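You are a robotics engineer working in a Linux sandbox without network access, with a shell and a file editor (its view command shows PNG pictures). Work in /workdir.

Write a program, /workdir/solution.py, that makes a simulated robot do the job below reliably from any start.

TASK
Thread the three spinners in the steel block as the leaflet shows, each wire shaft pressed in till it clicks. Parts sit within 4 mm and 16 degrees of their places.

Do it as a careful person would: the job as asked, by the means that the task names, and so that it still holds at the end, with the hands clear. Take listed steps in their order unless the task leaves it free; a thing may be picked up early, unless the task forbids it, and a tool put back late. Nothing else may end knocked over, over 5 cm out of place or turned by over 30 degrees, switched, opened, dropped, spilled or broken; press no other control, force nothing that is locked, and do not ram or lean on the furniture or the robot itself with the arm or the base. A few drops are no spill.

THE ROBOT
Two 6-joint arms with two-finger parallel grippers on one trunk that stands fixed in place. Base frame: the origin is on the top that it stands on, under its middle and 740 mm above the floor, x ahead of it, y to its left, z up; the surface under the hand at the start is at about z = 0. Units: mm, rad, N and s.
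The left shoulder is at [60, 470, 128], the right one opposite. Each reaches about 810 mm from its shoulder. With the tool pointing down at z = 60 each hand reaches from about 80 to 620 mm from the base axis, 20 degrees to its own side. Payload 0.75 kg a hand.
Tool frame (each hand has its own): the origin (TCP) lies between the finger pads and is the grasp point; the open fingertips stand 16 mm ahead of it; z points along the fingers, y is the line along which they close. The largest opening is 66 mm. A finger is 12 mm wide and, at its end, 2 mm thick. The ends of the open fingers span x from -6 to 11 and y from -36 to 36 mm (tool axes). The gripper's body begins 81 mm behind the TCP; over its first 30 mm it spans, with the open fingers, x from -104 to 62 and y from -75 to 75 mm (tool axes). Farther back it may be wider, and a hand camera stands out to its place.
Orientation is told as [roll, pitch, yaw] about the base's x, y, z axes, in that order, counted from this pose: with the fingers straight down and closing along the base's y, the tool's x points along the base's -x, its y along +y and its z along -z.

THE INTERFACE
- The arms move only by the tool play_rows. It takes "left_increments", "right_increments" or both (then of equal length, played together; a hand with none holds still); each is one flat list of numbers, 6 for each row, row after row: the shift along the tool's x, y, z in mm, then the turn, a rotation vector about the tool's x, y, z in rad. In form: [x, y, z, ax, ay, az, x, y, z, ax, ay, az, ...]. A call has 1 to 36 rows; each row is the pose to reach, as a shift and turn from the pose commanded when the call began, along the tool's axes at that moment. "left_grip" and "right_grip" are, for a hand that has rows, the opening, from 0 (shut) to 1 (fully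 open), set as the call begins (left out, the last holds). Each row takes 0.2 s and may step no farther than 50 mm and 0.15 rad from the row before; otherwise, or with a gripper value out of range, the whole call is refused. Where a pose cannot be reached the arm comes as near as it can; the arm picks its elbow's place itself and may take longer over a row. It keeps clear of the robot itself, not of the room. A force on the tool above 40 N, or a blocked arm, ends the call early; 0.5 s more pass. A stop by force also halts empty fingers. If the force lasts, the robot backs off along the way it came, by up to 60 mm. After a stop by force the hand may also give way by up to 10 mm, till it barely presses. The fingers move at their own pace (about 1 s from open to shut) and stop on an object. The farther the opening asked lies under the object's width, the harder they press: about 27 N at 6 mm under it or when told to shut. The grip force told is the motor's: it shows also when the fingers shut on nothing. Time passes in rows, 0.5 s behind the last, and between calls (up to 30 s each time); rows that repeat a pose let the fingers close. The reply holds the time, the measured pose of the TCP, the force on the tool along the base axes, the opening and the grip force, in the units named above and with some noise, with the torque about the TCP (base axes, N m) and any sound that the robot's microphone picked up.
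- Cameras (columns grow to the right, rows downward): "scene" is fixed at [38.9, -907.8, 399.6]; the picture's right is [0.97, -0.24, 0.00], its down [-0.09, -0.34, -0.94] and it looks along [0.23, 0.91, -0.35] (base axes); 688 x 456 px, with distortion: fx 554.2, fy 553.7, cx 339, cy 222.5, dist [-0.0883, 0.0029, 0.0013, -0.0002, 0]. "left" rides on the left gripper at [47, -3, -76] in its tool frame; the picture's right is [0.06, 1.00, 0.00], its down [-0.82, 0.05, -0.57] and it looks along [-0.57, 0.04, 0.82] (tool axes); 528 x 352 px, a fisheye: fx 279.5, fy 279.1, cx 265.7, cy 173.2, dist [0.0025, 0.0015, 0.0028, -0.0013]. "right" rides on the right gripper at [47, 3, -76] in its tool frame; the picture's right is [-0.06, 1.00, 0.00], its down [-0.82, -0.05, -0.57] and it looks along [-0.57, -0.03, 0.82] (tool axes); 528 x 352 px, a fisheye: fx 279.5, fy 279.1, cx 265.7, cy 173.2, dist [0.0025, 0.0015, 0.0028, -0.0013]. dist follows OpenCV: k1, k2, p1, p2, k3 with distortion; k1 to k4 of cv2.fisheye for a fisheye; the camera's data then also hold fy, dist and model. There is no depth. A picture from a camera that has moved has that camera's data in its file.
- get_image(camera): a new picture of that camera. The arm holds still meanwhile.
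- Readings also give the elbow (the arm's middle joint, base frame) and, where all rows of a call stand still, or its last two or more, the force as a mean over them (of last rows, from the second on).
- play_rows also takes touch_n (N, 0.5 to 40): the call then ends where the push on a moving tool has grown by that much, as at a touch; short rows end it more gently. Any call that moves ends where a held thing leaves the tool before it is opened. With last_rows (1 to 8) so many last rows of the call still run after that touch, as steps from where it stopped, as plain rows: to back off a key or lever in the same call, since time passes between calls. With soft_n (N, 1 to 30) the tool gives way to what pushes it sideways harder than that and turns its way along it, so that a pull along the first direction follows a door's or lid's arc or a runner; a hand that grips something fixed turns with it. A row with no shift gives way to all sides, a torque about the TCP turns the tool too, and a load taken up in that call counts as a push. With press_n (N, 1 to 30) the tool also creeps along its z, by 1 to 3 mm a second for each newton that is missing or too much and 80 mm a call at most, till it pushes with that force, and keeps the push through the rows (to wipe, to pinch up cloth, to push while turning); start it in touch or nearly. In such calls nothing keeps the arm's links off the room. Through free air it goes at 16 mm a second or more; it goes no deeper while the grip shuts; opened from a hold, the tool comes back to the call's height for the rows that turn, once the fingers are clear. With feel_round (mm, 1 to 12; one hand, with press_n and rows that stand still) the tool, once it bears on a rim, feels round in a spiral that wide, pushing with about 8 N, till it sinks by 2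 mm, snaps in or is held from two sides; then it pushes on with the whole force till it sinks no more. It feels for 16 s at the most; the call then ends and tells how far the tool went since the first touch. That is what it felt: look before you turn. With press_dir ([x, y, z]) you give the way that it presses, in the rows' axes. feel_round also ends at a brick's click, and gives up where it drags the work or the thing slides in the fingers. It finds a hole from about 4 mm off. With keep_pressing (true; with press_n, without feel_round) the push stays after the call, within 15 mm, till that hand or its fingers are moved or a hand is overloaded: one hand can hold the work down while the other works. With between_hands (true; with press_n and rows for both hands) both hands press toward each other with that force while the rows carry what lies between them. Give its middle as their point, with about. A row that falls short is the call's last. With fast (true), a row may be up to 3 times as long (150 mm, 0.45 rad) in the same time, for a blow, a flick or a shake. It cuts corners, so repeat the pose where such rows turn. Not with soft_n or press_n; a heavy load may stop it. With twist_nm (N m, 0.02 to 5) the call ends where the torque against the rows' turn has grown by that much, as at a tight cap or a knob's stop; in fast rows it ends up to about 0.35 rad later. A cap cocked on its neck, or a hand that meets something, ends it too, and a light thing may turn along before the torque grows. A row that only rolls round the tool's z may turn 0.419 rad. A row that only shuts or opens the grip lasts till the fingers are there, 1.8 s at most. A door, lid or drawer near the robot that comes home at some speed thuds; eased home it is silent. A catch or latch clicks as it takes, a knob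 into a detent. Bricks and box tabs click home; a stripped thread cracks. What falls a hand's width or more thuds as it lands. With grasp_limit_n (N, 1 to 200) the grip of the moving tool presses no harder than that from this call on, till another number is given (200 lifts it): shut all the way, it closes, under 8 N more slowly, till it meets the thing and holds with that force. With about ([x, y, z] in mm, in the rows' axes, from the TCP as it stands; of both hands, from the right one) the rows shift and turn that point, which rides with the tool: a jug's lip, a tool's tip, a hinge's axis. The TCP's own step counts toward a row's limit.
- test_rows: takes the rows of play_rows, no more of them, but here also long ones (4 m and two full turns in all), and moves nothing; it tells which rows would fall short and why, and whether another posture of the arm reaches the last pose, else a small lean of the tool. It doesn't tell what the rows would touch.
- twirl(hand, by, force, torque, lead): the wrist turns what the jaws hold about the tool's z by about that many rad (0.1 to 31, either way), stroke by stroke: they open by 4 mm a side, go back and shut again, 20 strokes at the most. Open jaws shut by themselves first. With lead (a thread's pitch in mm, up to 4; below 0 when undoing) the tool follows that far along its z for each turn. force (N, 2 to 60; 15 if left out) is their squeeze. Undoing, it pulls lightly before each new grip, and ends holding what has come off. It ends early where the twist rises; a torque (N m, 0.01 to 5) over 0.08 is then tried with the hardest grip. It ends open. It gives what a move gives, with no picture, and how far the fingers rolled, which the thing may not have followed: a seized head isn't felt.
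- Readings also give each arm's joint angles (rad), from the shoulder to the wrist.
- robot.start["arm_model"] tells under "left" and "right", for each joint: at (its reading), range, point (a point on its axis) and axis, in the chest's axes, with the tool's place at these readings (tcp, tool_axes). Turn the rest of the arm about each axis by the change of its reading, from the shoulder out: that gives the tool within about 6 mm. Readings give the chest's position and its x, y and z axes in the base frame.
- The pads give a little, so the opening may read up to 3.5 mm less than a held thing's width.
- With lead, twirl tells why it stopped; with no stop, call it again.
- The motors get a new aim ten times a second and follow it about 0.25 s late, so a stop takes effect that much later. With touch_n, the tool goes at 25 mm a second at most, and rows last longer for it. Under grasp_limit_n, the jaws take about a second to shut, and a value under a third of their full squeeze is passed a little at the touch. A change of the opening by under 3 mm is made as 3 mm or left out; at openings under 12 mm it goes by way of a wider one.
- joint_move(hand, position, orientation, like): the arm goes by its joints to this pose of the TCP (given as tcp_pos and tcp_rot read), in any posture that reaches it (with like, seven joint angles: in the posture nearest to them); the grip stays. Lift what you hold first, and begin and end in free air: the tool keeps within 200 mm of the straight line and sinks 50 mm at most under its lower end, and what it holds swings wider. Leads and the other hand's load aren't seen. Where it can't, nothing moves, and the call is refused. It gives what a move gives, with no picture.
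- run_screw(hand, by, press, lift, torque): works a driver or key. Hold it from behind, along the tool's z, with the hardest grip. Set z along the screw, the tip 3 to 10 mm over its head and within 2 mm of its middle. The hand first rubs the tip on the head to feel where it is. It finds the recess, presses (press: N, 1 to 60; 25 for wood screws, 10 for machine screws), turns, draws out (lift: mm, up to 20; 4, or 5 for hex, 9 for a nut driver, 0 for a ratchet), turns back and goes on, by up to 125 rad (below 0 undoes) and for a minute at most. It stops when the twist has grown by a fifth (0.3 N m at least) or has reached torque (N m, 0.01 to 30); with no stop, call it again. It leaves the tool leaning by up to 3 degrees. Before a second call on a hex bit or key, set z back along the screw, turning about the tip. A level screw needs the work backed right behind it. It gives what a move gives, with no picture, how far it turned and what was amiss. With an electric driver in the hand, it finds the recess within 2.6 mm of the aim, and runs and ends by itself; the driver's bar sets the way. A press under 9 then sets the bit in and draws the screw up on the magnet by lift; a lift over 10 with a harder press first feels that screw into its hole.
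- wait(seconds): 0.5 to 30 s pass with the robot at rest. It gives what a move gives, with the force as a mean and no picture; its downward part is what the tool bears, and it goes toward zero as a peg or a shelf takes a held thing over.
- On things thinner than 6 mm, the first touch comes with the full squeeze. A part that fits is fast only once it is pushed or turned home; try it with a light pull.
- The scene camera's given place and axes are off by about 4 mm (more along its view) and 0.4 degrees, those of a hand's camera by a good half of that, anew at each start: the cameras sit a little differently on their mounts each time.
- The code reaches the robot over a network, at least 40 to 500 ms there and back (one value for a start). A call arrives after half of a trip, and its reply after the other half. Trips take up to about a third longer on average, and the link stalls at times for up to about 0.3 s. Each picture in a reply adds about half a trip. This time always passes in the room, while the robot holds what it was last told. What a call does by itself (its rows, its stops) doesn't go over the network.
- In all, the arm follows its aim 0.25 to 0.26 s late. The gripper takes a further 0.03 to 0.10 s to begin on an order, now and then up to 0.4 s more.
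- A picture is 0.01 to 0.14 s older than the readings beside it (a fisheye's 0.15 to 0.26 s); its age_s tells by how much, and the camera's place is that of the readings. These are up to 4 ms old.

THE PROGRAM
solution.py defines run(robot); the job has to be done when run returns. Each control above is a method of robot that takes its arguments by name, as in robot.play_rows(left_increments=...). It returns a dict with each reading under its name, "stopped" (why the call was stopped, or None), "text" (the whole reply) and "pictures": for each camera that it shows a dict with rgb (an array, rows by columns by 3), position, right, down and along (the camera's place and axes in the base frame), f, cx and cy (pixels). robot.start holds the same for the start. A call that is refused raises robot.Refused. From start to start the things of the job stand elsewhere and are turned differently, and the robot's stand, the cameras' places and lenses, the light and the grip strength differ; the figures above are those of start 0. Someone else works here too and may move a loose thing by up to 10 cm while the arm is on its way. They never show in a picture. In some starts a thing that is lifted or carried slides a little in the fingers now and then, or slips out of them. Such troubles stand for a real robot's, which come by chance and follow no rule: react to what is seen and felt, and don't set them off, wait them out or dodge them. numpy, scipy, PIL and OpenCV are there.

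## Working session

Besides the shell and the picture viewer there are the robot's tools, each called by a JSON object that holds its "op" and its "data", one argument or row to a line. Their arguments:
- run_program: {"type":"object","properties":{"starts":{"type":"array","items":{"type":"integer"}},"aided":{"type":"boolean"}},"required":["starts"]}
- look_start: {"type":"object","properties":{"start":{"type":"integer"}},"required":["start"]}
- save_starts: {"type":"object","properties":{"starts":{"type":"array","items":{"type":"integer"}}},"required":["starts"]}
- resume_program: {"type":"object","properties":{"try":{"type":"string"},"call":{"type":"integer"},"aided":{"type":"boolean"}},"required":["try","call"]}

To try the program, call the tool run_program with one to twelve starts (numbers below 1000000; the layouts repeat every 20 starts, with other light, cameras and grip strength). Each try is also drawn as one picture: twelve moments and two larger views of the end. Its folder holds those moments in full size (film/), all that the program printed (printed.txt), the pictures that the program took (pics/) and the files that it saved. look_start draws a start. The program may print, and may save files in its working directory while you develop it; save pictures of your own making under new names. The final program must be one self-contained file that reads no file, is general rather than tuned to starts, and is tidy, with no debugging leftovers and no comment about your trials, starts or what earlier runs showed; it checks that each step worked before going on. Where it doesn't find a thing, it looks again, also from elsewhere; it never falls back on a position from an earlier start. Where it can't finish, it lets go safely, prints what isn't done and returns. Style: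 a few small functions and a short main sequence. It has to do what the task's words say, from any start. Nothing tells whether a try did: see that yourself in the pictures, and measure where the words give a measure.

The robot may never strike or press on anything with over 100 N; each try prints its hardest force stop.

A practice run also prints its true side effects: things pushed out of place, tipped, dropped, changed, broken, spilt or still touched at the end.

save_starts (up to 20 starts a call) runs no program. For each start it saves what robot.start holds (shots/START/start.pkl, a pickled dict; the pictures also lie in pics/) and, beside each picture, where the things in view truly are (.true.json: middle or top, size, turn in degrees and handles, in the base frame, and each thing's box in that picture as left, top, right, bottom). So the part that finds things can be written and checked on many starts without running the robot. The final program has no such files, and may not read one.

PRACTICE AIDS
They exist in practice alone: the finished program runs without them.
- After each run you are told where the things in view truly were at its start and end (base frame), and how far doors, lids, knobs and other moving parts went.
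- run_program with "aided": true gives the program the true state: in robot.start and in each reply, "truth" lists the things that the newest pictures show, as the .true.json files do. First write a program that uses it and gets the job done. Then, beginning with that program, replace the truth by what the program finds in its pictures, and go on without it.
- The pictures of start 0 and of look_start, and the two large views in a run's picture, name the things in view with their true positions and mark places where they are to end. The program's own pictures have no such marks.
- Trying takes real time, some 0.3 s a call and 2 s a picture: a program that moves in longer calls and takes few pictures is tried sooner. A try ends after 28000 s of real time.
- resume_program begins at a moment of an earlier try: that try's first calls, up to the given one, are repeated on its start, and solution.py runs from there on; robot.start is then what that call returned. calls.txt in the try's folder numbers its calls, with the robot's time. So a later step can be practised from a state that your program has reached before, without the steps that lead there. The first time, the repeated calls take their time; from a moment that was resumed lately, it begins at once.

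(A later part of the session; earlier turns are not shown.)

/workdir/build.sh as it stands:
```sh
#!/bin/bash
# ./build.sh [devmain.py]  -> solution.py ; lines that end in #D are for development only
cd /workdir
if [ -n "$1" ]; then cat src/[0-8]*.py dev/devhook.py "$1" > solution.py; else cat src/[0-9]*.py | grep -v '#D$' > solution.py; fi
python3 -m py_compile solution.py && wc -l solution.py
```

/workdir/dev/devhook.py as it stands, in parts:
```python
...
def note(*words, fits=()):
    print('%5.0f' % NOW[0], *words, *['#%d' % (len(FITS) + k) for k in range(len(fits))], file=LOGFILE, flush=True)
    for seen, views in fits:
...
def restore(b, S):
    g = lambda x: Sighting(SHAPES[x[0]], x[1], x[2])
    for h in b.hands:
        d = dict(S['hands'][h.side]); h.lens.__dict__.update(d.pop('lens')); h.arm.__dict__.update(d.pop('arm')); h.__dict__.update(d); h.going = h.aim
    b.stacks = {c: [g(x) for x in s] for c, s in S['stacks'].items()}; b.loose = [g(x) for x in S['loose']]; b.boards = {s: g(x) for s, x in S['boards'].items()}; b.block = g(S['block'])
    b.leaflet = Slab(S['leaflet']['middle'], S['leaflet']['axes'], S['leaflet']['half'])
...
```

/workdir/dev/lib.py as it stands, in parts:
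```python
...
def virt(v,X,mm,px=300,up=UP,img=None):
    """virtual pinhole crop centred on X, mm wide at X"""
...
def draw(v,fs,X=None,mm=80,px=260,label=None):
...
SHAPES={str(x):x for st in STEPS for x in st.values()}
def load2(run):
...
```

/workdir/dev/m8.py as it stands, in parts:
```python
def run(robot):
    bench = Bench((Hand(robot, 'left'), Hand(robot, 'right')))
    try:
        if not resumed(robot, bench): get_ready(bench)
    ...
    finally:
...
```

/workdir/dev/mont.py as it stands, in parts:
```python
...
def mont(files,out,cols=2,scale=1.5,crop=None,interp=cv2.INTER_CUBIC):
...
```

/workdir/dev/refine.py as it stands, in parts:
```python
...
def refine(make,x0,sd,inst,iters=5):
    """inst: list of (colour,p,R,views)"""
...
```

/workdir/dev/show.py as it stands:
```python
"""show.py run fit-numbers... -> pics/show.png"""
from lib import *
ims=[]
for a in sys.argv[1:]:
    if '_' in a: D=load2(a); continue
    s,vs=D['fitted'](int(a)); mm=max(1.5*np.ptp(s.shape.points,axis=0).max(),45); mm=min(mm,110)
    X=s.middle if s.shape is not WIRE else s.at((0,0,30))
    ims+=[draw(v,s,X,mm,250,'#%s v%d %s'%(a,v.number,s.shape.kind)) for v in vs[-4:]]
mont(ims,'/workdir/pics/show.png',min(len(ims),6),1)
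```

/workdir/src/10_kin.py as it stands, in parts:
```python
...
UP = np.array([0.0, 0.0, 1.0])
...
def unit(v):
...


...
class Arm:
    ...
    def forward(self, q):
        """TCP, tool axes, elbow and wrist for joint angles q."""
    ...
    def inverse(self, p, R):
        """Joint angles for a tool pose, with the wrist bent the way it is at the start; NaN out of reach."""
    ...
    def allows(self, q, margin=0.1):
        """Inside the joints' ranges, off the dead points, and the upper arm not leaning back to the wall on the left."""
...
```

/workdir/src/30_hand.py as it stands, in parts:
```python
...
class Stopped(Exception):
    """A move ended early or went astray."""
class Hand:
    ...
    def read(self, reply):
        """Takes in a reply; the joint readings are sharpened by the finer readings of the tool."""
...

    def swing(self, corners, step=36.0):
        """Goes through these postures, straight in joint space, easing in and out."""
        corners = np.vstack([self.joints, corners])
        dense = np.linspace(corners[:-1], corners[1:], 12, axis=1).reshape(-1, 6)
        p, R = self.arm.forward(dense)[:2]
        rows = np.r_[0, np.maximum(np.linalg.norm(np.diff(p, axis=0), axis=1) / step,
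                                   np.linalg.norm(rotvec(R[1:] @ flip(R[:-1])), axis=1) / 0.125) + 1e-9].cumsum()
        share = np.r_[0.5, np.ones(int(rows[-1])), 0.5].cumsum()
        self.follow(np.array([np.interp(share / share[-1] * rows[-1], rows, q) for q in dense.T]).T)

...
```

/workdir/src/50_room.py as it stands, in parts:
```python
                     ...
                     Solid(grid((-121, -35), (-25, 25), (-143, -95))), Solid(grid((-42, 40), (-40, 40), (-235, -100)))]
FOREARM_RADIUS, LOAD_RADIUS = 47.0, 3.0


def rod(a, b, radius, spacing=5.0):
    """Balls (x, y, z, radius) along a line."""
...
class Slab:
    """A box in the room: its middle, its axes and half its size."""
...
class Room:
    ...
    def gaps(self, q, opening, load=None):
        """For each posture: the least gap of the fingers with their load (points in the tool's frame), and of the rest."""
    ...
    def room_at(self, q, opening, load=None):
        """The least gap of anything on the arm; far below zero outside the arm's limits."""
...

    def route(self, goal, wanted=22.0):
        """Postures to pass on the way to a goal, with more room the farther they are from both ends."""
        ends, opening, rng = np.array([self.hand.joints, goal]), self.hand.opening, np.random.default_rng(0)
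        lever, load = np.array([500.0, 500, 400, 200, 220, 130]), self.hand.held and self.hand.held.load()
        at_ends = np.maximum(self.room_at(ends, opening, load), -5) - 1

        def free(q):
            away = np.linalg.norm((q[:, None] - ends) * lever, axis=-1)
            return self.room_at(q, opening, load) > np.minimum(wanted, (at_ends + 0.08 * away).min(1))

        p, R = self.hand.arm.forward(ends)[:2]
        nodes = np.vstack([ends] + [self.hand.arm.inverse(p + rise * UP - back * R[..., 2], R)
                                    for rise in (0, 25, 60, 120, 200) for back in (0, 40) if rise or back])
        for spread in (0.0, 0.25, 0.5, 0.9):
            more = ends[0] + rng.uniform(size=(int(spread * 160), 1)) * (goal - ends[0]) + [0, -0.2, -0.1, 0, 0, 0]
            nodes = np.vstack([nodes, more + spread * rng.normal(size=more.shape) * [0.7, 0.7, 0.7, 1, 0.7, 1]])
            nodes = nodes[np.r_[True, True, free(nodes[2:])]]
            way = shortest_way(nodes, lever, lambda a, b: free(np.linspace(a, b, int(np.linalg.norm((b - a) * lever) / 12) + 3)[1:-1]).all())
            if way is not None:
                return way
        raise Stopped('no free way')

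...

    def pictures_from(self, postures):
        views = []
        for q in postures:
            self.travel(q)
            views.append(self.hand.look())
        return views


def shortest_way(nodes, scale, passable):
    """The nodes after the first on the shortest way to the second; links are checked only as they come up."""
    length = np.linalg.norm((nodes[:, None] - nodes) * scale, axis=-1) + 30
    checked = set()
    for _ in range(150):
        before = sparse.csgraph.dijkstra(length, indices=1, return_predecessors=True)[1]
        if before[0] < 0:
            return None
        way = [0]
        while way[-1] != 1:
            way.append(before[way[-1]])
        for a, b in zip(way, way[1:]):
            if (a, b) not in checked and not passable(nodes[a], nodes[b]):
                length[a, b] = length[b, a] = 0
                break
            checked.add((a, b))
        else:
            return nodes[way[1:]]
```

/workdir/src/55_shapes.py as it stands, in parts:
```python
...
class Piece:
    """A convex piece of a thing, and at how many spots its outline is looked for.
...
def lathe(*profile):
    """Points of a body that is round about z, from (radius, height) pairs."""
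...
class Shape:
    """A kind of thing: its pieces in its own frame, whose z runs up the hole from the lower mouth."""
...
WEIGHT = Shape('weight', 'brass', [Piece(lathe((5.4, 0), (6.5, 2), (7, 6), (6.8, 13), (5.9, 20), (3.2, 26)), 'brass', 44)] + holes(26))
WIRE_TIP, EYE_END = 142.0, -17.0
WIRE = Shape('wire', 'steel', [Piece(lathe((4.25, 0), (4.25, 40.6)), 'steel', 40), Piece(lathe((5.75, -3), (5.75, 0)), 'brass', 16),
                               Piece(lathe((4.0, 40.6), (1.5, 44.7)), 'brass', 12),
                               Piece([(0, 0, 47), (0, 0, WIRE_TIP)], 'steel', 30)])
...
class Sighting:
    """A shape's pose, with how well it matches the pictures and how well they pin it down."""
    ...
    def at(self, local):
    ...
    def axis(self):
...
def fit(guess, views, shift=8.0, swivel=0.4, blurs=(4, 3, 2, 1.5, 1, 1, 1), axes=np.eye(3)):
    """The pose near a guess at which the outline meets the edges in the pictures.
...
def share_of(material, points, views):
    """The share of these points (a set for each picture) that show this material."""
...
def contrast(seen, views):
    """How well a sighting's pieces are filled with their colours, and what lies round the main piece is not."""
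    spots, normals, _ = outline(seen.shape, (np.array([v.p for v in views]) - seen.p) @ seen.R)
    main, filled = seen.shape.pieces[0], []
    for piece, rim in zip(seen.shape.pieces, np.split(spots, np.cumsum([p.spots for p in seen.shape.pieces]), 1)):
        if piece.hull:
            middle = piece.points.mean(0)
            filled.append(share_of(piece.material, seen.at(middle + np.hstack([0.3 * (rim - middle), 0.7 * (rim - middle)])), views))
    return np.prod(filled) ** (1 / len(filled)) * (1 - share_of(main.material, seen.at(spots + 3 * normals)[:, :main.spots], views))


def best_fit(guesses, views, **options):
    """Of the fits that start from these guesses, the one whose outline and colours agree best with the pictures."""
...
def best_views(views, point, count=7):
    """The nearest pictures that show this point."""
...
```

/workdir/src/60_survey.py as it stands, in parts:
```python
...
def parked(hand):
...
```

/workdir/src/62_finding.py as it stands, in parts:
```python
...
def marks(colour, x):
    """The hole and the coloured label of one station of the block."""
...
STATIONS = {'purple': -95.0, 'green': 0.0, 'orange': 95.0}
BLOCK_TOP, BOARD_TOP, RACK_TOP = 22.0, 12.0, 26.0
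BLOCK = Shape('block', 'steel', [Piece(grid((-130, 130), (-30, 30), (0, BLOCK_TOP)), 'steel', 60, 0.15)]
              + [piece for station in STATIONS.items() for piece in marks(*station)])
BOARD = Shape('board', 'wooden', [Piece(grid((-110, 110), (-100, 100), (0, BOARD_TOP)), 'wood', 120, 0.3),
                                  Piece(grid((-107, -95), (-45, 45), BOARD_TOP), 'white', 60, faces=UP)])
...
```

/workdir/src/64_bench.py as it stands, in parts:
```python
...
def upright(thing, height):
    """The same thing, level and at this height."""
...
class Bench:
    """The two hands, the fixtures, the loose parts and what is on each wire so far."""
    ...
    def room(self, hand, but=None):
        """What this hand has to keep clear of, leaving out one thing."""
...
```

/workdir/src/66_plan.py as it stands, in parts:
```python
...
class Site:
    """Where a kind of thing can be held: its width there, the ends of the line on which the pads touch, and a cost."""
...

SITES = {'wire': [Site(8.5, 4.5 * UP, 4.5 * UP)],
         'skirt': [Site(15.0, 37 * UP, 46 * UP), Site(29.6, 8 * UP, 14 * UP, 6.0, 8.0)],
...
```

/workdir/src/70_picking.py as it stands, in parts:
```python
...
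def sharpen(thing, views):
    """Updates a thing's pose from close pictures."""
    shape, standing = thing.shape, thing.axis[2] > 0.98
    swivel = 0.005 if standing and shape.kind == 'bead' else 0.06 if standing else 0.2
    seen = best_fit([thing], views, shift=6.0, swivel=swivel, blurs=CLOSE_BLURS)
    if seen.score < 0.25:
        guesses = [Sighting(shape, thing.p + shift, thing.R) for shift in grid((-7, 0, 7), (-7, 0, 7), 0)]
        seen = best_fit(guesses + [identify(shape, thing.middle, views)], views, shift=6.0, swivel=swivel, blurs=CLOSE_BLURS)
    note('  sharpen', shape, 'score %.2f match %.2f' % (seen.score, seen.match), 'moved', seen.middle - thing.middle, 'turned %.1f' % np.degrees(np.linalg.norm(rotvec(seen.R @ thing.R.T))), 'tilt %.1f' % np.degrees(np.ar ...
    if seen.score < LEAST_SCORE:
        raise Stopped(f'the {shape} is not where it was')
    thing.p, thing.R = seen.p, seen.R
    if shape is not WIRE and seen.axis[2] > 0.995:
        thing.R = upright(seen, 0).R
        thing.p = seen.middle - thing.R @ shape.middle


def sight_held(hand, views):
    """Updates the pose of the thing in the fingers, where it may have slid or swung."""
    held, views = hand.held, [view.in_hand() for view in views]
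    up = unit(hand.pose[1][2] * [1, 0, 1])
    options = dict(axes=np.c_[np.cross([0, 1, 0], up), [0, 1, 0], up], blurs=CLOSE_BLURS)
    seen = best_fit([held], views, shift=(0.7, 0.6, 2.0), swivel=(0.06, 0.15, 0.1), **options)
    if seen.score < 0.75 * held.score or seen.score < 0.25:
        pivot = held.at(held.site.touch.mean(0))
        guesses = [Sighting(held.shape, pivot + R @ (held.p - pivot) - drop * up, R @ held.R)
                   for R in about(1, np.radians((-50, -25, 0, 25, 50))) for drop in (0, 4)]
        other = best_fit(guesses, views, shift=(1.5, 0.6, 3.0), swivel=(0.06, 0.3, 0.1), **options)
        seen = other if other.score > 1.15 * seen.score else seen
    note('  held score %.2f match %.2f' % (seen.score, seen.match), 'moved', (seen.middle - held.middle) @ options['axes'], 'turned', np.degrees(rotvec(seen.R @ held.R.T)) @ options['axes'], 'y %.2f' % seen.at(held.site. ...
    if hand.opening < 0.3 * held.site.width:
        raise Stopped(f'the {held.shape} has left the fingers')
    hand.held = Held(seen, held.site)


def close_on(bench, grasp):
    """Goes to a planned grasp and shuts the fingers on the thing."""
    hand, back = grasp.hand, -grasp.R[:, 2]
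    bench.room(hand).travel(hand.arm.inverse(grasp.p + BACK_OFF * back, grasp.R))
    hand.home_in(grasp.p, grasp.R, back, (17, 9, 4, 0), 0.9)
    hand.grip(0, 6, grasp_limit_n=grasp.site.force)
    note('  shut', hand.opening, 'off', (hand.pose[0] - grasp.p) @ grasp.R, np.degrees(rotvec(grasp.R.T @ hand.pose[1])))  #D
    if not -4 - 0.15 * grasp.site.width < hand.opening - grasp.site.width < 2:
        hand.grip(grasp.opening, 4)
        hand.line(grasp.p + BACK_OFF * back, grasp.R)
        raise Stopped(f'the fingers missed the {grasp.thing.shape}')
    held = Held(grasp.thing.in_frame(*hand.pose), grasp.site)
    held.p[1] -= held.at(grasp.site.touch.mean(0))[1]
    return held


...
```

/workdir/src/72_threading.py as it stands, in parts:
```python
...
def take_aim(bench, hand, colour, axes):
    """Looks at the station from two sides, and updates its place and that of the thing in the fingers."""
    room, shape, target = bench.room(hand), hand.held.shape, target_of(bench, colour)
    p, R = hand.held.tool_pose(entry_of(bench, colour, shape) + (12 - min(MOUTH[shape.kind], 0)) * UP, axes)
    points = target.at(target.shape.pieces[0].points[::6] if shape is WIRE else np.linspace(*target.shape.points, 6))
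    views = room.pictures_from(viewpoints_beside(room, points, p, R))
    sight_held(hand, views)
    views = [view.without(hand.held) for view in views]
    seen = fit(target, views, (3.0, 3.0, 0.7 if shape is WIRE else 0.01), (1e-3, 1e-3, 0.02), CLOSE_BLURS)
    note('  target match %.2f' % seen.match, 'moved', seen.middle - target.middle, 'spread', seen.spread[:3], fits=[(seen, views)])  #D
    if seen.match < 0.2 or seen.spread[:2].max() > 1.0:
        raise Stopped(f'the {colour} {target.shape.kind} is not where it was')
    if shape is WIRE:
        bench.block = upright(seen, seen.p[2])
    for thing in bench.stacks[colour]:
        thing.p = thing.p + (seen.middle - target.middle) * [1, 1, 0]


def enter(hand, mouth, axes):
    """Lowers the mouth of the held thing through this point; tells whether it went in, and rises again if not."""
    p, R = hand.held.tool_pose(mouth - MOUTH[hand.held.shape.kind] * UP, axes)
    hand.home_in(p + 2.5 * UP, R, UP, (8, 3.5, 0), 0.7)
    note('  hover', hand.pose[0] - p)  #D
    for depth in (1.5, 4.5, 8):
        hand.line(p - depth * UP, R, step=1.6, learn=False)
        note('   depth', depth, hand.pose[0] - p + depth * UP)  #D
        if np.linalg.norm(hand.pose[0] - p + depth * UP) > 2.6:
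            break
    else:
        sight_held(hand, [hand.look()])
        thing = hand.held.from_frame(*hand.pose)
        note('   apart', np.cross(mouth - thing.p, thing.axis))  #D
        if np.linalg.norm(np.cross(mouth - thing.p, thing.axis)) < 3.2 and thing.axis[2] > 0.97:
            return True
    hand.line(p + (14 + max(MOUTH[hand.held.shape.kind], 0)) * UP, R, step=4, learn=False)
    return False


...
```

View /workdir/pics/show.png

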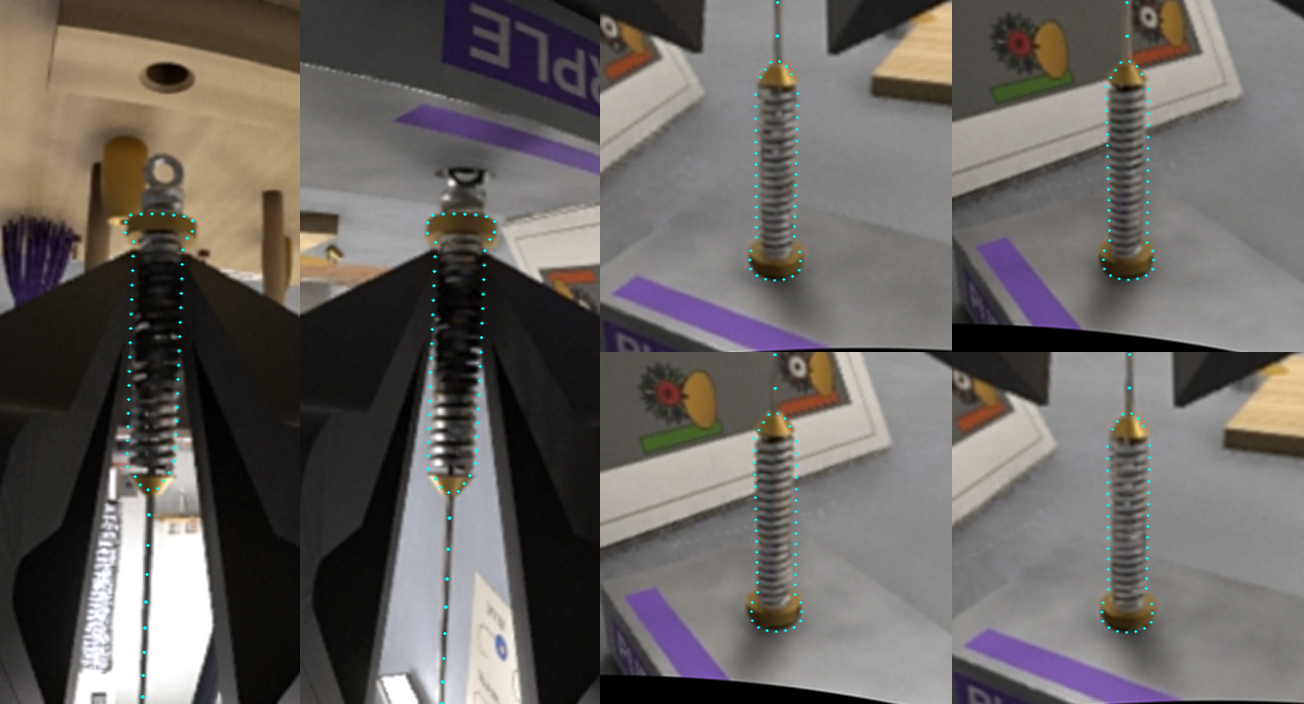

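```bash
cd /workdir/dev && cat > t34.py <<'E'
from refine import *
def mwire(c,x): return Shape('wire','steel',[Piece(lathe((x[0],0),(x[0],x[1])),'steel',40),Piece(lathe((x[2],-x[3]),(x[2],0)),'brass',24),Piece(lathe((x[4],x[1]),(x[5],x[6])),'brass',20),Piece([(0,0,47),(0,0,WIRE_TIP)],'steel',30)])
inst=[]
for run,ks in (('027_start9',[0]),('028_start9',[0,17])):
    D=load2(run)
    for k in ks: s,vs=D['fitted'](k); inst.append(('steel',s.p,s.R,vs))
x,poses=refine(mwire,[4,40.6,5.75,3,4,1.5,44.7],[.5,1,.5,1,.5,.5,1],inst,6)
ims=[]
for (c,_,_,vs),ps in zip(inst,poses):
    s=Sighting(mwire(c,x),*ps); print(s.p,s.axis)
    ims+=[draw(v,s,s.at((0,0,z)),22,260) for v in vs[:2] for z in (0,42)]
mont(ims,'/workdir/pics/show.png',6,1)
E
python3 t34.py
```

```text
0.556 [  3.61  39.9    5.95   2.51   3.72   1.06  43.15]
0.574 [  3.55  39.48   5.99   2.74   3.62   0.97  42.91]
0.573 [  3.52  39.45   6.01   2.76   3.64   0.95  42.84]
0.571 [  3.53  39.23   6.01   2.83   3.57   0.96  42.83]
0.572 [  3.52  39.39   6.03   2.75   3.58   0.88  42.83]
0.577 [  3.51  39.34   6.02   2.78   3.6    0.96  42.83]
   +- [ 0.07  0.64  0.12  0.41  0.44  0.29  0.41]
[ 409.66  301.54   33.47] [ 0.  0.  1.]
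[ 410.13  301.69   33.79] [-0.    0.01  1.  ]
[422.08 -28.79  27.69] [-0.01  0.01  1.  ]
```

View /workdir/pics/show.png

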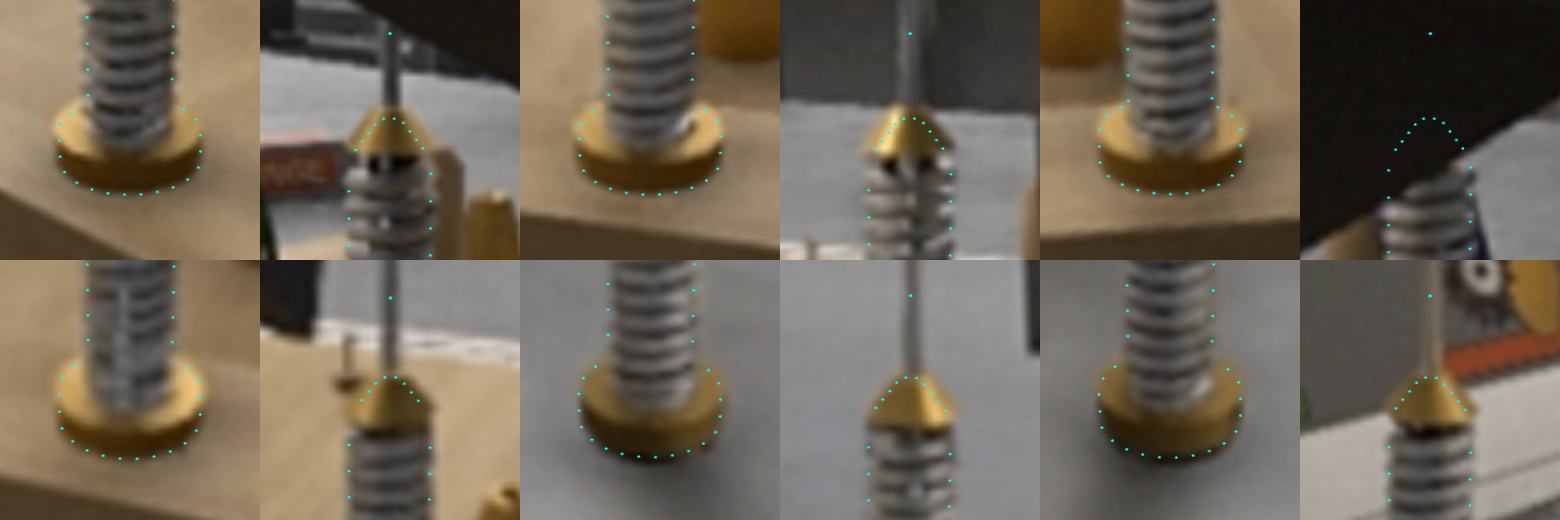

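```bash
cd /workdir && python3 - <<'E'
s=open('src/55_shapes.py').read(); a=s.index("WIRE = Shape('wire'"); b=s.index('\n\n\n# ---',a)
s=s[:a]+'''WIRE = Shape('wire', 'steel', [Piece(lathe((3.6, 0), (3.6, 39.5)), 'steel', 40, 0.5), Piece(lathe((6, -3), (6, 0)), 'brass', 24),
                               Piece(lathe((3.9, 39.5), (1.3, 43.5)), 'brass', 16),
                               Piece([(0, 0, 46), (0, 0, WIRE_TIP)], 'steel', 30)])'''+s[b:]
s=s.replace('''    return np.prod(filled) ** (1 / len(filled)) * (1 - share_of(main.material, seen.at(spots + 3 * normals)[:, :main.spots], views))''',
'''    round_it = main.material != 'steel' and share_of(main.material, seen.at(spots + 3 * normals)[:, :main.spots], views)
    return np.prod(filled) ** (1 / len(filled)) * (1 - round_it)''')
open('src/55_shapes.py','w').write(s)
E
cd dev; python3 - <<'E'
from lib import *
ims=[]
for run,k in (('027_start9',0),('028_start9',0),('028_start9',17)):
    D=load2(run); s,vs=D['fitted'](k); s=best_fit([s],vs,blurs=(3,2,1,1,1)); print(s.p,s.axis,s.score)
    if k==0:
        w=best_fit([Sighting(WEIGHT,(354,287,13),np.eye(3))],vs,blurs=(8,6,4,3,2,1,1,1),swivel=.01); print('  weight',w.p,w.score)
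        print('  survey',[(n,p) for n,p,R in D['points'][0]['loose'] if np.hypot(p[0]-354,p[1]-287)<20 or 'wire' in n])
    if k==17:
        h=fit(Sighting(Shape('hole','purple',marks('purple',-95)[1:]),*D['last']['block'][1:]),vs,(3,3,3),.001); print('label',h.p)
    X=s.at((0,0,142))
    for n in range(len(D['shots'])):
        v=D['view'](n)
        if (k==0 and n<28 or k==17 and n>=vs[0].number) and best_views([v],X) and np.linalg.norm(v.p-X)<170:
            im,pr=virt(v,X,24,200)
            for z in (138,140,142,144): cv2.circle(im,tuple((pr(s.at((0,0,z)))*16+[320,0]).astype(int)),20,(255,255,0),-1,cv2.LINE_AA,4)
            cv2.putText(im,'%d'%n,(2,11),0,.4,(0,255,255)); ims.append(im)
for k in (2,5,8):
    s,vs=D['fitted'](k); s0=s
    for sw in (.3,): 
        f=best_fit([s],vs,blurs=(4,3,2,1,1,1),shift=3,swivel=sw); print('held lean',np.degrees(np.arctan2(-f.axis[0],-f.axis[2])),f.at((0,0,4.5)),f.score)
mont(ims,'/workdir/pics/show.png',8,1)
E
```

```text
[ 408.76  300.93   32.93] [ 0.03  0.02  1.  ] 0.2811100522262306
  weight [ 349.41  290.8    12.18] 0.4495808898686883
  survey [('steel wire', array([ 419.15,  240.53,   30.79])), ('steel wire', array([ 411.37,  301.99,   31.12])), ('steel wire', array([ 426.79,  178.73,   31.01])), ('brass weight', array([ 350.54,  290.79,   11.11]))]
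[ 409.77  301.62   33.67] [ 0.02  0.01  1.  ] 0.36297728200795704
  weight [ 349.06  290.37   11.94] 0.48437576751331973
  survey [('steel wire', array([ 419.16,  240.46,   30.93])), ('steel wire', array([ 411.52,  302.1 ,   31.1 ])), ('steel wire', array([ 426.58,  178.89,   31.13])), ('brass weight', array([ 350.61,  290.9 ,   11.03]))]
[422.37 -29.47  27.13] [-0.01  0.02  1.  ] 0.3634840361217594
label [329.96  -5.92   1.55]
held lean 59.38948804816081 [  8.13   0.52  11.1 ] 0.30721117839568646
held lean 55.65709983455402 [  7.22   0.54  12.53] 0.326658503637024
held lean 47.01142929756305 [  5.61   0.76  14.89] 0.3266736301221318
```

View /workdir/pics/show.png

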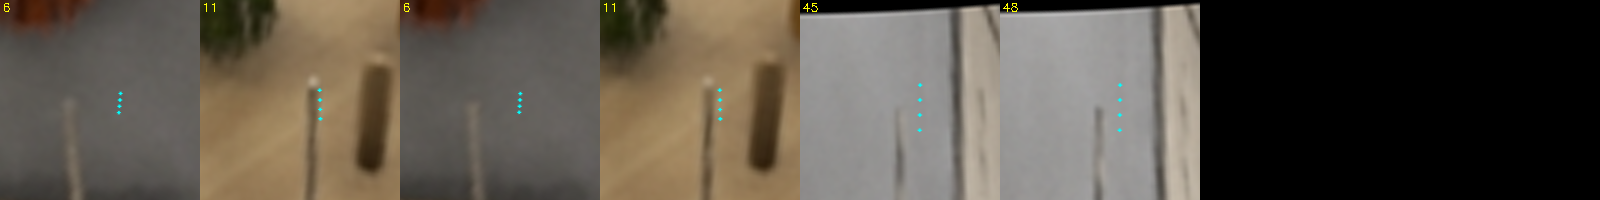

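```bash
cd /workdir && python3 - <<'E'
def sub(f,a,b):
    s=open(f).read(); assert a in s,(f,a); open(f,'w').write(s.replace(a,b,1))
sub('src/55_shapes.py','WIRE_TIP, EYE_END = 142.0, -17.0','WIRE_TIP, EYE_END = 141.0, -17.0')
sub('src/62_finding.py','22.0, 12.0, 26.0','22.0, 12.0, 30.0')
sub('src/66_plan.py','Site(8.5, 4.5 * UP, 4.5 * UP)','Site(7.5, 4 * UP, 4 * UP)')
sub('src/70_picking.py','''    seen = best_fit([held], views, shift=(0.7, 0.6, 2.0), swivel=(0.06, 0.15, 0.1), **options)
    if seen.score < 0.75 * held.score or seen.score < 0.25:''','''    ahead, swing = (0.05, 0.002) if held.shape is WIRE else (0.4, 0.06)
    seen = best_fit([held], views, shift=(ahead, 0.6, 2.0), swivel=(0.06, swing, 0.1), **options)
    if seen.score < 0.75 * held.score or seen.score < 0.2:''')
sub('src/70_picking.py','''    held.p[1] -= held.at(grasp.site.touch.mean(0))[1]
''','''    note('  in hand y %.1f' % held.at(grasp.site.touch.mean(0))[1], fits=[(held, [])])  #D
    held.p[1] -= held.at(grasp.site.touch.mean(0))[1]
''')
E
rm -f dev/bench*.pkl; ./build.sh dev/m8.py
```

```text
1771 solution.py
```

{"op": "run_program", "data": {
  "starts": [9]
}}

```text
start 9: the program ran to its end; ended at 368 s after 199 calls; force stops 0; side effects: none; picture: runs/029_start9/film.png
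truly, at the start (base frame, mm): steel threading block middle [331.0, -10.0, 11.0], turned 166.0 degrees; spinner skirt middle [266.0, 299.0, 36.0], turned -100.0 degrees; brass bullet weight middle [303.0, 200.0, 25.0], turned 59.0 degrees; spinner bead middle [232.0, -376.0, 26.0], turned -96.0 degrees; spinner bead middle [241.0, -284.0, 26.0], turned -96.0 degrees; spinner blade middle [340.0, -329.0, 17.0], turned 2.0 degrees; spinner bead middle [290.0, -312.0, 26.0], turned -96.0 degrees; spinner skirt middle [350.0, 166.0, 41.0], turned -83.0 degrees; brass bullet weight middle [342.0, 354.0, 7.0], turned 177.0 degrees; spinner bead middle [286.0, -358.0, 26.0], turned -96.0 degrees; spinner blade middle [430.0, -370.0, 9.0], turned 58.0 degrees; spinner bead middle [246.0, -238.0, 26.0], turned -96.0 degrees; spinner skirt middle [378.0, 410.0, 12.0], turned -26.0 degrees; brass bullet weight middle [354.0, 287.0, 25.0], turned 12.0 degrees; spinner bead middle [295.0, -267.0, 26.0], turned -96.0 degrees; spinner blade middle [281.0, -387.0, 17.0], turned 143.0 degrees
truly, at the end (base frame, mm): steel threading block middle [331.0, -10.0, 11.0], turned 166.0 degrees; spinner skirt middle [267.0, 299.0, 36.0], turned -100.0 degrees; brass bullet weight middle [303.0, 200.0, 25.0], turned 59.0 degrees; spinner bead middle [232.0, -376.0, 26.0], turned -96.0 degrees; spinner bead middle [241.0, -284.0, 26.0], turned -96.0 degrees; spinner blade middle [340.0, -329.0, 17.0], turned 2.0 degrees; spinner bead middle [290.0, -312.0, 26.0], turned -96.0 degrees; spinner skirt middle [350.0, 166.0, 41.0], turned -84.0 degrees; brass bullet weight middle [342.0, 354.0, 7.0], turned 177.0 degrees; spinner bead middle [286.0, -358.0, 26.0], turned -96.0 degrees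; spinner blade middle [430.0, -370.0, 9.0], turned 58.0 degrees; spinner bead middle [246.0, -238.0, 26.0], turned -96.0 degrees; spinner skirt middle [378.0, 410.0, 12.0], turned -26.0 degrees; brass bullet weight middle [355.0, 287.0, 25.0], turned 12.0 degrees; spinner bead middle [295.0, -267.0, 26.0], turned -96.0 degrees; spinner blade middle [281.0, -387.0, 17.0], turned 143.0 degrees
```

```bash
cd /workdir && cat runs/029_start9/log.txt | cut -c1-200 | grep -v "descent cost\|replanned" | head -150
```

```text
  110 ready: misfit 0.25 423 19
  110 ===== purple steel wire cpu 16
  110  plan left steel wire at [411.2 302.1  33.0] tilt 1 cost 1.9 w8 op20 lean 45 slant 44 pad [ 8.0 16.0]
  135   sharpen steel wire score 0.32 match 0.56 moved [0.0 0.3 1.6] turned 2.6 tilt 2.1 low 31.4 #0
  145   shut 6.5 off [ 1.1 -0.1  0.3] [-0.1  0.1 -0.1]
  145   in hand y 0.0 #1
  148   held score 0.40 match 0.75 moved [0.0 0.5 0.4] turned [ 0.1 -0.0 -0.4] y 0.48 lean 45 op 6.5 #2
  159   held score 0.32 match 0.66 moved [0.0 0.2 0.3] turned [-0.3 -0.0  0.1] y 0.61 lean 45 op 6.5 #3
  159   target match 0.59 moved [0.0 1.3 1.2] spread [0.2 0.1 0.2] #4
  169   hover [ 0.2 -0.6  3.4]
  171    depth 1.5 [ 0.2 -0.2 -0.3]
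  173    depth 4.5 [ 0.2 -0.5  1.6]
  175    depth 8 [ 0.2 -0.6  0.2]
  175   held score 0.27 match 0.55 moved [ 0.0  0.1 -0.1] turned [-0.1 -0.0 -0.5] y 0.66 lean 45 op 6.5 #5
  175    apart [ 0.7  0.3 -0.0]
  179   seated [ 1.2 -0.5  5.6] 6.5
  180    push 4 [-0.1  0.0 -4.5] [-0.1  0.3  0.3] F [ 4.9 -8.9  3.1] raw 16 False
  181    push 7 [-0.1  0.0 -5.0] [-0.2  0.4  0.3] F [ 5.6 -8.7  4.8] raw 17 False
  183    push 10 [ 0.1  0.2 -4.9] [-0.2  0.4  0.3] F [ 10.3 -20.4  11.1] raw 19 False
  184    >> heard: snap
  184    push 13 [-1.1  0.3 -6.6] [-0.1  0.6  0.5] F [  7.8 -12.4  12.3] raw 21 True
  193   on station score 0.33 match 0.52 off [ 0.5 -0.6  0.5] tilt 1.4 heading 8.3 #6
  198 ===== green steel wire cpu 18
  198  plan left steel wire at [419.1 240.5  32.8] tilt 1 cost 1.9 w8 op20 lean 45 slant 44 pad [ 8.0 16.0]
  209   sharpen steel wire score 0.31 match 0.58 moved [-0.8 -0.2  1.4] turned 1.5 tilt 0.9 low 31.1 #7
  219   shut 6.5 off [0.0 0.2 0.5] [-0.3  0.4 -0.1]
  219   in hand y -0.2 #8
  222   held score 0.37 match 0.71 moved [0.0 0.4 1.1] turned [-0.2 -0.0 -0.8] y 0.39 lean 45 op 6.5 #9
  235   held score 0.35 match 0.66 moved [0.0 0.2 0.1] turned [ 0.2 -0.0 -0.9] y 0.69 lean 45 op 6.5 #10
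  235   target match 0.65 moved [-0.7 -0.6 -0.8] spread [0.2 0.1 0.2] #11
  241   hover [-0.1  0.7  0.8]
  243    depth 1.5 [0.3 0.6 0.4]
  245    depth 4.5 [ 0.6 -0.6  1.2]
  247    depth 8 [ 1.3 -0.4  0.7]
  247   held score 0.34 match 0.63 moved [ 0.0  0.1 -0.0] turned [-0.0 -0.0 -0.6] y 0.75 lean 45 op 6.5 #12
  247    apart [0.2 1.4 0.0]
  251   seated [ 0.0 -0.1  0.6] 6.5
  252    push 4 [-0.1 -0.2 -0.3] [-0.2  0.1  0.1] F [-0.4 -0.8  6.5] raw 14 False
  253    >> heard: snap
  253    push 7 [-0.5 -0.1 -1.4] [-0.4  0.5  0.2] F [0.6 4.7 6.7] raw 13 True
  262   on station score 0.35 match 0.60 off [ 1.3 -0.3  0.1] tilt 1.2 heading -8.2 #13
  268 ===== orange steel wire cpu 21
  268  plan left steel wire at [426.7 178.9  33.0] tilt 1 cost 1.9 w8 op20 lean 45 slant 44 pad [ 8.0 16.0]
  277   sharpen steel wire score 0.28 match 0.56 moved [0.4 0.2 1.3] turned 3.4 tilt 2.3 low 31.1 #14
  294   shut 6.5 off [0.1 0.4 1.0] [-0.1 -0.1 -0.0]
  294   in hand y -0.4 #15
  297   held score 0.34 match 0.64 moved [0.0 0.5 1.0] turned [ 0.3 -0.0 -0.0] y 0.61 lean 45 op 6.5 #16
  309   held score 0.35 match 0.67 moved [0.0 0.2 0.2] turned [-0.2 -0.0  1.3] y 0.73 lean 45 op 6.5 #17
  309   target match 0.74 moved [-0.8 -1.7 -0.5] spread [0.2 0.3 0.2] #18
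  316   hover [0.2 0.3 2.7]
  318    depth 1.5 [0.6 0.1 0.3]
  320    depth 4.5 [0.9 0.3 1.2]
  322    depth 8 [1.0 0.6 2.4]
  324   held score 0.32 match 0.63 moved [0.0 0.1 0.0] turned [-0.1 -0.0  0.5] y 0.77 lean 45 op 6.5 #19
  329   held score 0.34 match 0.63 moved [ 0.0  0.1 -0.0] turned [-0.0 -0.0 -0.3] y 0.82 lean 45 op 6.5 #20
  329   target match 0.73 moved [ 0.5  0.6 -0.4] spread [0.2 0.3 0.2] #21
  342   hover [-0.1 -0.0  2.7]
  344    depth 1.5 [ 0.4 -0.5  1.2]
  346    depth 4.5 [ 0.8 -0.4  1.5]
  349    depth 8 [ 0.8 -0.2  1.7]
  349   held score 0.34 match 0.62 moved [ 0.0 -0.1 -0.0] turned [ 0.1 -0.0  0.2] y 0.77 lean 45 op 6.5 #22
  349    apart [0.2 0.9 0.0]
  352   seated [-0.1  0.1  2.0] 6.5
  353    push 4 [ 0.0  0.2 -1.6] [-0.2  0.0  0.2] F [ 0.5 10.5  4.4] raw 14 False
  355    push 7 [-0.1  0.3 -1.7] [-0.2  0.1  0.4] F [ 1.2 17.0  5.9] raw 20 False
  356    >> heard: snap
  356    push 10 [-0.3  0.1 -3.0] [-0.4  0.4  0.5] F [ 2.3  7.3 10.7] raw 18 True
  367   on station score 0.31 match 0.52 off [ 1.5  0.6 -0.4] tilt 1.5 heading -0.7 #23
  367 Traceback (most recent call last):
  File "solution.py", line 1767, in run
    add_part(bench, colour, step[colour])
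    ~~~~~~~~^^^^^^^^^^^^^^^^^^^^^^^^^^^^^
  File "solution.py", line 1708, in add_part
    bench.room(hand).travel(parked(hand))
    ~~~~~~~~~~~~~~~~~~~~~~~^^^^^^^^^^^^^^
  File "solution.py", line 601, in travel
    self.hand.swing(self.route(goal))
                    ~~~~~~~~~~^^^^^^
  File "solution.py", line 598, in route
    raise Stopped('no free way')
<run_path>.Stopped: no free way
```

```bash
cd /workdir/dev && cat >> lib.py <<'E'
def bench_of(D,S=None,t=None):
    S=S or D['last']; H=D['H']; b=Bench((H[-1],H[1])); SH=dict(SHAPES); SH.update({str(BOARD):BOARD,str(BLOCK):BLOCK}); g=lambda x:Sighting(SH[x[0]],x[1],x[2])
    b.stacks={c:[g(x) for x in s] for c,s in S['stacks'].items()}; b.loose=[g(x) for x in S['loose']]; b.boards={s:g(x) for s,x in S['boards'].items()}; b.block=g(S['block']); b.leaflet=Slab(**S['leaflet'])
    for s,h in H.items():
        l=[l for l in D['log'] if l['side']==s and l['t']<=(t or S['t'])+.01][-1]; h.joints=l['q']+h.errors[:6]; h.opening=l['op']; h.held=None; h.pose=h.arm.forward(h.joints)[:2]
    return b
def note(*a,**k): print(*a)
E
python3 - <<'E'
from lib import *
D=load2('029_start9'); b=bench_of(D); h=b.hands[0]; room=b.room(h); print(h.joints,h.pose,h.opening)
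q=np.array([h.joints,parked(h)]); print(room.gaps(q,h.opening),h.arm.allows(q,.02),h.arm.allows(q,0))
p,R=h.pose
for rise in (0,25,60,120,200):
    qq=h.arm.inverse(p+rise*UP,R)[None]; print(rise,qq,room.room_at(qq,h.opening),room.gaps(qq,h.opening))
print([s[0].p for s in b.stacks.values()])
E
```

```text
Traceback (most recent call last):
  File "<stdin>", line 2, in <module>
  File "/workdir/dev/lib.py", line 96, in bench_of
    b.stacks={c:[g(x) for x in s] for c,s in S['stacks'].items()}; b.loose=[g(x) for x in S['loose']]; b.boards={s:g(x) for s,x in S['boards'].items()}; b.block=g(S['block']); b.leaflet=Slab(**S['leaflet'])
                                                                                                                                                                 ~^^^^^^^^^^^^
  File "/workdir/dev/lib.py", line 95, in <lambda>
    S=S or D['last']; H=D['H']; b=Bench((H[-1],H[1])); SH=dict(SHAPES); SH.update({str(BOARD):BOARD,str(BLOCK):BLOCK}); g=lambda x:Sighting(SH[x[0]],x[1],x[2])
                                                                                                                                            ~~^^^^^^
KeyError: 'orange hole'
```

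```bash
cd /workdir/dev && sed -i 's/bench.block = upright(seen, seen.p\[2\])/bench.block = upright(Sighting(BLOCK, seen.p, seen.R), seen.p[2])/' ../src/72_threading.py && sed -i 's/g=lambda x:Sighting(SH\[x\[0\]\]/g=lambda x:Sighting(SH.get(x[0],BLOCK)/' lib.py && sed -i 's/Sighting(SHAPES\[x\[0\]\], x\[1\]/Sighting(SHAPES.get(x[0], BLOCK), x[1]/' devhook.py && python3 - <<'E'
from lib import *
D=load2('029_start9'); b=bench_of(D); h=b.hands[0]; room=b.room(h); print(h.joints,h.pose,h.opening)
q=np.array([h.joints,parked(h)]); print(room.gaps(q,h.opening),h.arm.allows(q,.02),h.arm.allows(q,0))
p,R=h.pose
for rise in (0,25,60,120,200):
    qq=h.arm.inverse(p+rise*UP,R)[None]; print(rise,qq,room.room_at(qq,h.opening),room.gaps(qq,h.opening))
print([s[0].p for s in b.stacks.values()])
E
```

```text
[ 1.48  0.97  0.69 -0.8   1.84  1.93] (array([245.47, -31.25,  93.13]), array([[-0.55, -0.5 ,  0.67],
       [-0.32,  0.86,  0.38],
       [-0.77, -0.  , -0.64]])) 17.3
(array([ 21.96,  99.  ]), array([ 21.93,  44.28])) [ True  True] [ True  True]
0 [[ 1.48  0.97  0.69 -0.8   1.84  1.93]] [ 17.93] (array([ 21.96]), array([ 21.93]))
25 [[ 1.47  0.96  0.62 -0.81  1.89  1.87]] [ 20.63] (array([ 22.11]), array([ 24.63]))
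60 [[ 1.47  0.98  0.47 -0.85  1.98  1.76]] [ 26.41] (array([ 26.41]), array([ 47.04]))
120 [[ 1.47   nan   nan   nan   nan   nan]] [-99.] (array([ nan]), array([ nan]))
200 [[ 1.47   nan   nan   nan   nan   nan]] [-99.] (array([ nan]), array([ nan]))
[array([422.31, -29.21,  26.63]), array([330.3 ,  -6.22,  25.5 ]), array([ 238.12,   17.13,   24.04])]
```

```bash
cd /workdir && python3 - <<'E'
def sub(f,a,b):
    s=open(f).read(); assert a in s,(f,a); open(f,'w').write(s.replace(a,b,1))
f='src/50_room.py'
s=open(f).read(); a=s.index('    def route('); b=s.index('    def pictures_from'); c=s.index('def shortest_way')
s=s[:a]+'''    def route(self, goal, wanted):
        """Postures to pass on the way to a goal, with more room the farther they are from both ends; or None."""
        ends, opening, load = np.array([self.hand.joints, goal]), self.hand.opening, self.hand.held and self.hand.held.load()
        at_ends = self.room_at(ends, opening, load)
        p, R = self.hand.arm.forward(ends)[:2]

        def free(q):
            away = cdist(q * LEVER, ends * LEVER)
            least = np.minimum(wanted, (at_ends - 1 + 0.08 * away).min(1))
            return self.room_at(q, opening, load) > np.where(away.min(1) < 150, least, np.maximum(least, 0))

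        above = np.vstack([self.hand.arm.inverse(p + rise * UP - back * R[..., 2], R)
                           for rise in (0, 25, 60, 120, 200) for back in (0, 40) if rise or back])
        way = shortest_way(np.vstack([ends, above[free(above)]]), free)
        return grown_way(ends, free) if way is None else way

    def travel(self, goal):
        for wanted, step in ((22.0, 36.0), (12.0, 24.0), (6.0, 14.0)):
            way = self.route(goal, wanted)
            if way is not None:
                note('  narrow way', wanted) if wanted < 20 else 0  #D
                return self.hand.swing(way, step)
        raise Stopped('no free way')

'''+s[b:c]+'''def passable(a, b, free):
    return free(np.linspace(a, b, int(np.linalg.norm((b - a) * LEVER) / 12) + 3)[1:-1]).all()


def shortest_way(nodes, free, known=()):
    """The nodes after the first on the shortest free way to the second; links are checked only as they come up."""
    length, checked = cdist(nodes * LEVER, nodes * LEVER) + 30, set(known)
    while True:
        before = sparse.csgraph.dijkstra(length, indices=1, return_predecessors=True)[1]
        if before[0] < 0:
            return None
        way = [0]
        while way[-1] != 1:
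            way.append(before[way[-1]])
        for a, b in zip(way, way[1:]):
            if (a, b) not in checked and not passable(nodes[a], nodes[b], free):
                length[a, b] = length[b, a] = 0
                break
            checked.add((a, b))
        else:
            return nodes[way[1:]]


def grown_way(ends, free, rounds=120):
    """A way between two postures, found by growing a tree of free steps from each till they meet; or None."""
    rng, trees = np.random.default_rng(0), [[[end]] for end in ends]
    for k in range(rounds):
        tips = [np.array([branch[-1] for branch in tree]) for tree in trees]
        own, other = tips[k % 2], tips[1 - k % 2]
        aims = rng.choice(np.vstack(tips), 10) + rng.normal(size=(10, 6)) * rng.uniform(40, 300) / LEVER
        nearest = cdist(aims * LEVER, own * LEVER).argmin(1)
        steps = own[nearest] + unit((aims - own[nearest]) * LEVER) / LEVER * np.arange(12, 121, 12)[:, None, None]
        counts = free(steps.reshape(-1, 6)).reshape(-1, 10).cumprod(0).sum(0)
        grown = [trees[k % 2][nearest[j]] + [steps[counts[j] - 1, j]] for j in np.flatnonzero(counts)]
        trees[k % 2] += grown
        for branch in grown[:3]:
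            met = trees[1 - k % 2][np.linalg.norm((other - branch[-1]) * LEVER, axis=1).argmin()]
            if passable(branch[-1], met[-1], free):
                inner = (branch + met[::-1])[::-1 if k % 2 else 1][1:-1]
                order = [0, *range(2, len(inner) + 2), 1]
                return shortest_way(np.vstack([ends, inner]), free, zip(order, order[1:]))
    return None
'''
s=s.replace("FOREARM_RADIUS, LOAD_RADIUS = 47.0, 3.0\n","FOREARM_RADIUS, LOAD_RADIUS = 47.0, 3.0\n# About how far the gripper moves for one rad of each joint.\nLEVER = np.array([500.0, 500, 400, 200, 220, 130])\n")
open(f,'w').write(s)
sub('src/30_hand.py','def swing(self, corners, step=36.0):','def swing(self, corners, step):')
sub('src/70_picking.py','''    swivel = 0.005 if standing and shape.kind == 'bead' else 0.06 if standing else 0.2
''','''    swivel = 0.2 if not standing else 0.06 if shape.kind == 'skirt' else 0.003
    if standing and shape.kind != 'skirt':
        thing.R = upright(thing, 0).R
''')
sub('src/70_picking.py','''    if shape is not WIRE and seen.axis[2] > 0.995:
        thing.R = upright(seen, 0).R
        thing.p = seen.middle - thing.R @ shape.middle
''','')
sub('src/72_threading.py',"depth * UP) > 2.6:","depth * UP) > (3.6 if hand.held.shape is WIRE else 2.6):")
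E
./build.sh dev/m8.py; cd dev; python3 - <<'E'
from lib import *
D=load2('029_start9'); b=bench_of(D); h=b.hands[0]; room=b.room(h)
for w in (22,12,6):
    t=time.time(); r=room.route(parked(h),w); print(w,time.time()-t,r)
E
(timeout 550 python3 dry.py 9 0 1 > /tmp/d1.txt 2>&1 &) ; timeout 550 python3 dry.py 4 10 3 > /tmp/d2.txt 2>&1; sleep 20; cat /tmp/d1.txt /tmp/d2.txt; grep -c narrow /tmp/dry9/log.txt /tmp/dry4/log.txt
```

```text
1795 solution.py
22 0.29894185066223145 [[ 1.48  0.95  0.68 -0.81  1.86  1.94]
 [ 1.46  0.92  0.43 -1.03  1.74  1.65]
 [ 0.32 -0.45  1.84  0.01  1.77  0.32]]
12 0.06710600852966309 [[ 1.47  0.98  0.47 -0.85  1.98  1.76]
 [ 0.32 -0.45  1.84  0.01  1.77  0.32]]
6 0.06631302833557129 [[ 1.47  0.98  0.47 -0.85  1.98  1.76]
 [ 0.32 -0.45  1.84  0.01  1.77  0.32]]
9 84s calls 500 pics 152 t 1164
0
   138s calls 487 pics 149 t 1125
   brass weight@purple: no free way ['put_on', 'take_aim', 'pictures_from', 'travel']
1 73s calls 497 pics 152 t 1134
4 92s calls 499 pics 152 t 1188
10
   104s calls 535 pics 156 t 1237
   gold blade@orange: no place to lay the gold blade down ['fetch', 'lay_down']
3 95s calls 515 pics 155 t 1201
/tmp/dry9/log.txt:0
/tmp/dry4/log.txt:0
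```

```bash
cd /workdir && cat > dev/pts.py <<'E'
"""pts.py run: checkpoints and their call numbers; also sets dev/resume.txt"""
import sys,pickle
run=sys.argv[1]; open('/workdir/dev/resume.txt','w').write(run)
calls=[(int(l.split()[0]),float(l.split()[1])) for l in open(f'/workdir/runs/{run}/calls.txt') if l[0].isdigit()]
for S in pickle.load(open(f'/workdir/runs/{run}/D.pkl','rb'))['points']:
    print('t%.0f:n%d:call%d'%(S['t'],sum(map(len,S['stacks'].values())),min(calls,key=lambda c:abs(c[1]-S['t']))[0]),end='  ')
E
python3 dev/pts.py 029_start9; grep -B12 -A3 "no free way" /tmp/dry9/log.txt | cut -c1-200 | grep -v "^ *File\|^ *~\|^  *[a-z]" | head -30; grep -B3 -A8 "=== purple brass" /tmp/dry9/log.txt | cut -c1-200 | sed -n 13,26p
```

```text
t110:n0:call62  t198:n1:call103  t268:n2:call141  Stopped: no free way

  526 ===== orange black bead 100
  526  plan right black bead at [ 283.3 -284.8   20.0] tilt 0 cost 0.7 w13 op26 lean 40 slant 40 pad [  2.5  10.5]
--
  483    apart [-0.1  0.0 -0.0]
  488   seated [ 0.0  0.0  0.0] 13.0
  501   on station score 0.50 match 0.50 off [ 0.0  0.0  0.0] tilt 0.0 heading 0.0 #189
  506 ===== purple brass weight 45
  506  plan left brass weight at [ 419.8  143.2    8.2] tilt 88 cost 2.1 w14 op27 lean 90 slant 10 pad [  2.5  12.5]
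  513   sharpen brass weight score 0.50 match 0.50 moved [ 0.0  0.0  0.0] turned 0.0 tilt 87.6 low 1.4 #190
  513   replanned left brass weight at [ 419.8  143.2    8.2] tilt 88 cost 2.2 w14 op27 lean 90 slant 10 pad [  2.5  12.5]
  523   shut 13.0 off [-0.0 -0.0 -0.0] [ 0.0 -0.0 -0.0]
  523   in hand y 0.0 #191
  526   held score 0.50 match 0.50 moved [ 0.0  0.0  0.0] turned [ 0.0  0.0  0.0] y 0.00 lean 90 op 13.0 #192
  526   descent cost 0.2 heading 0 above 3
  526 Traceback (most recent call last):
--
```

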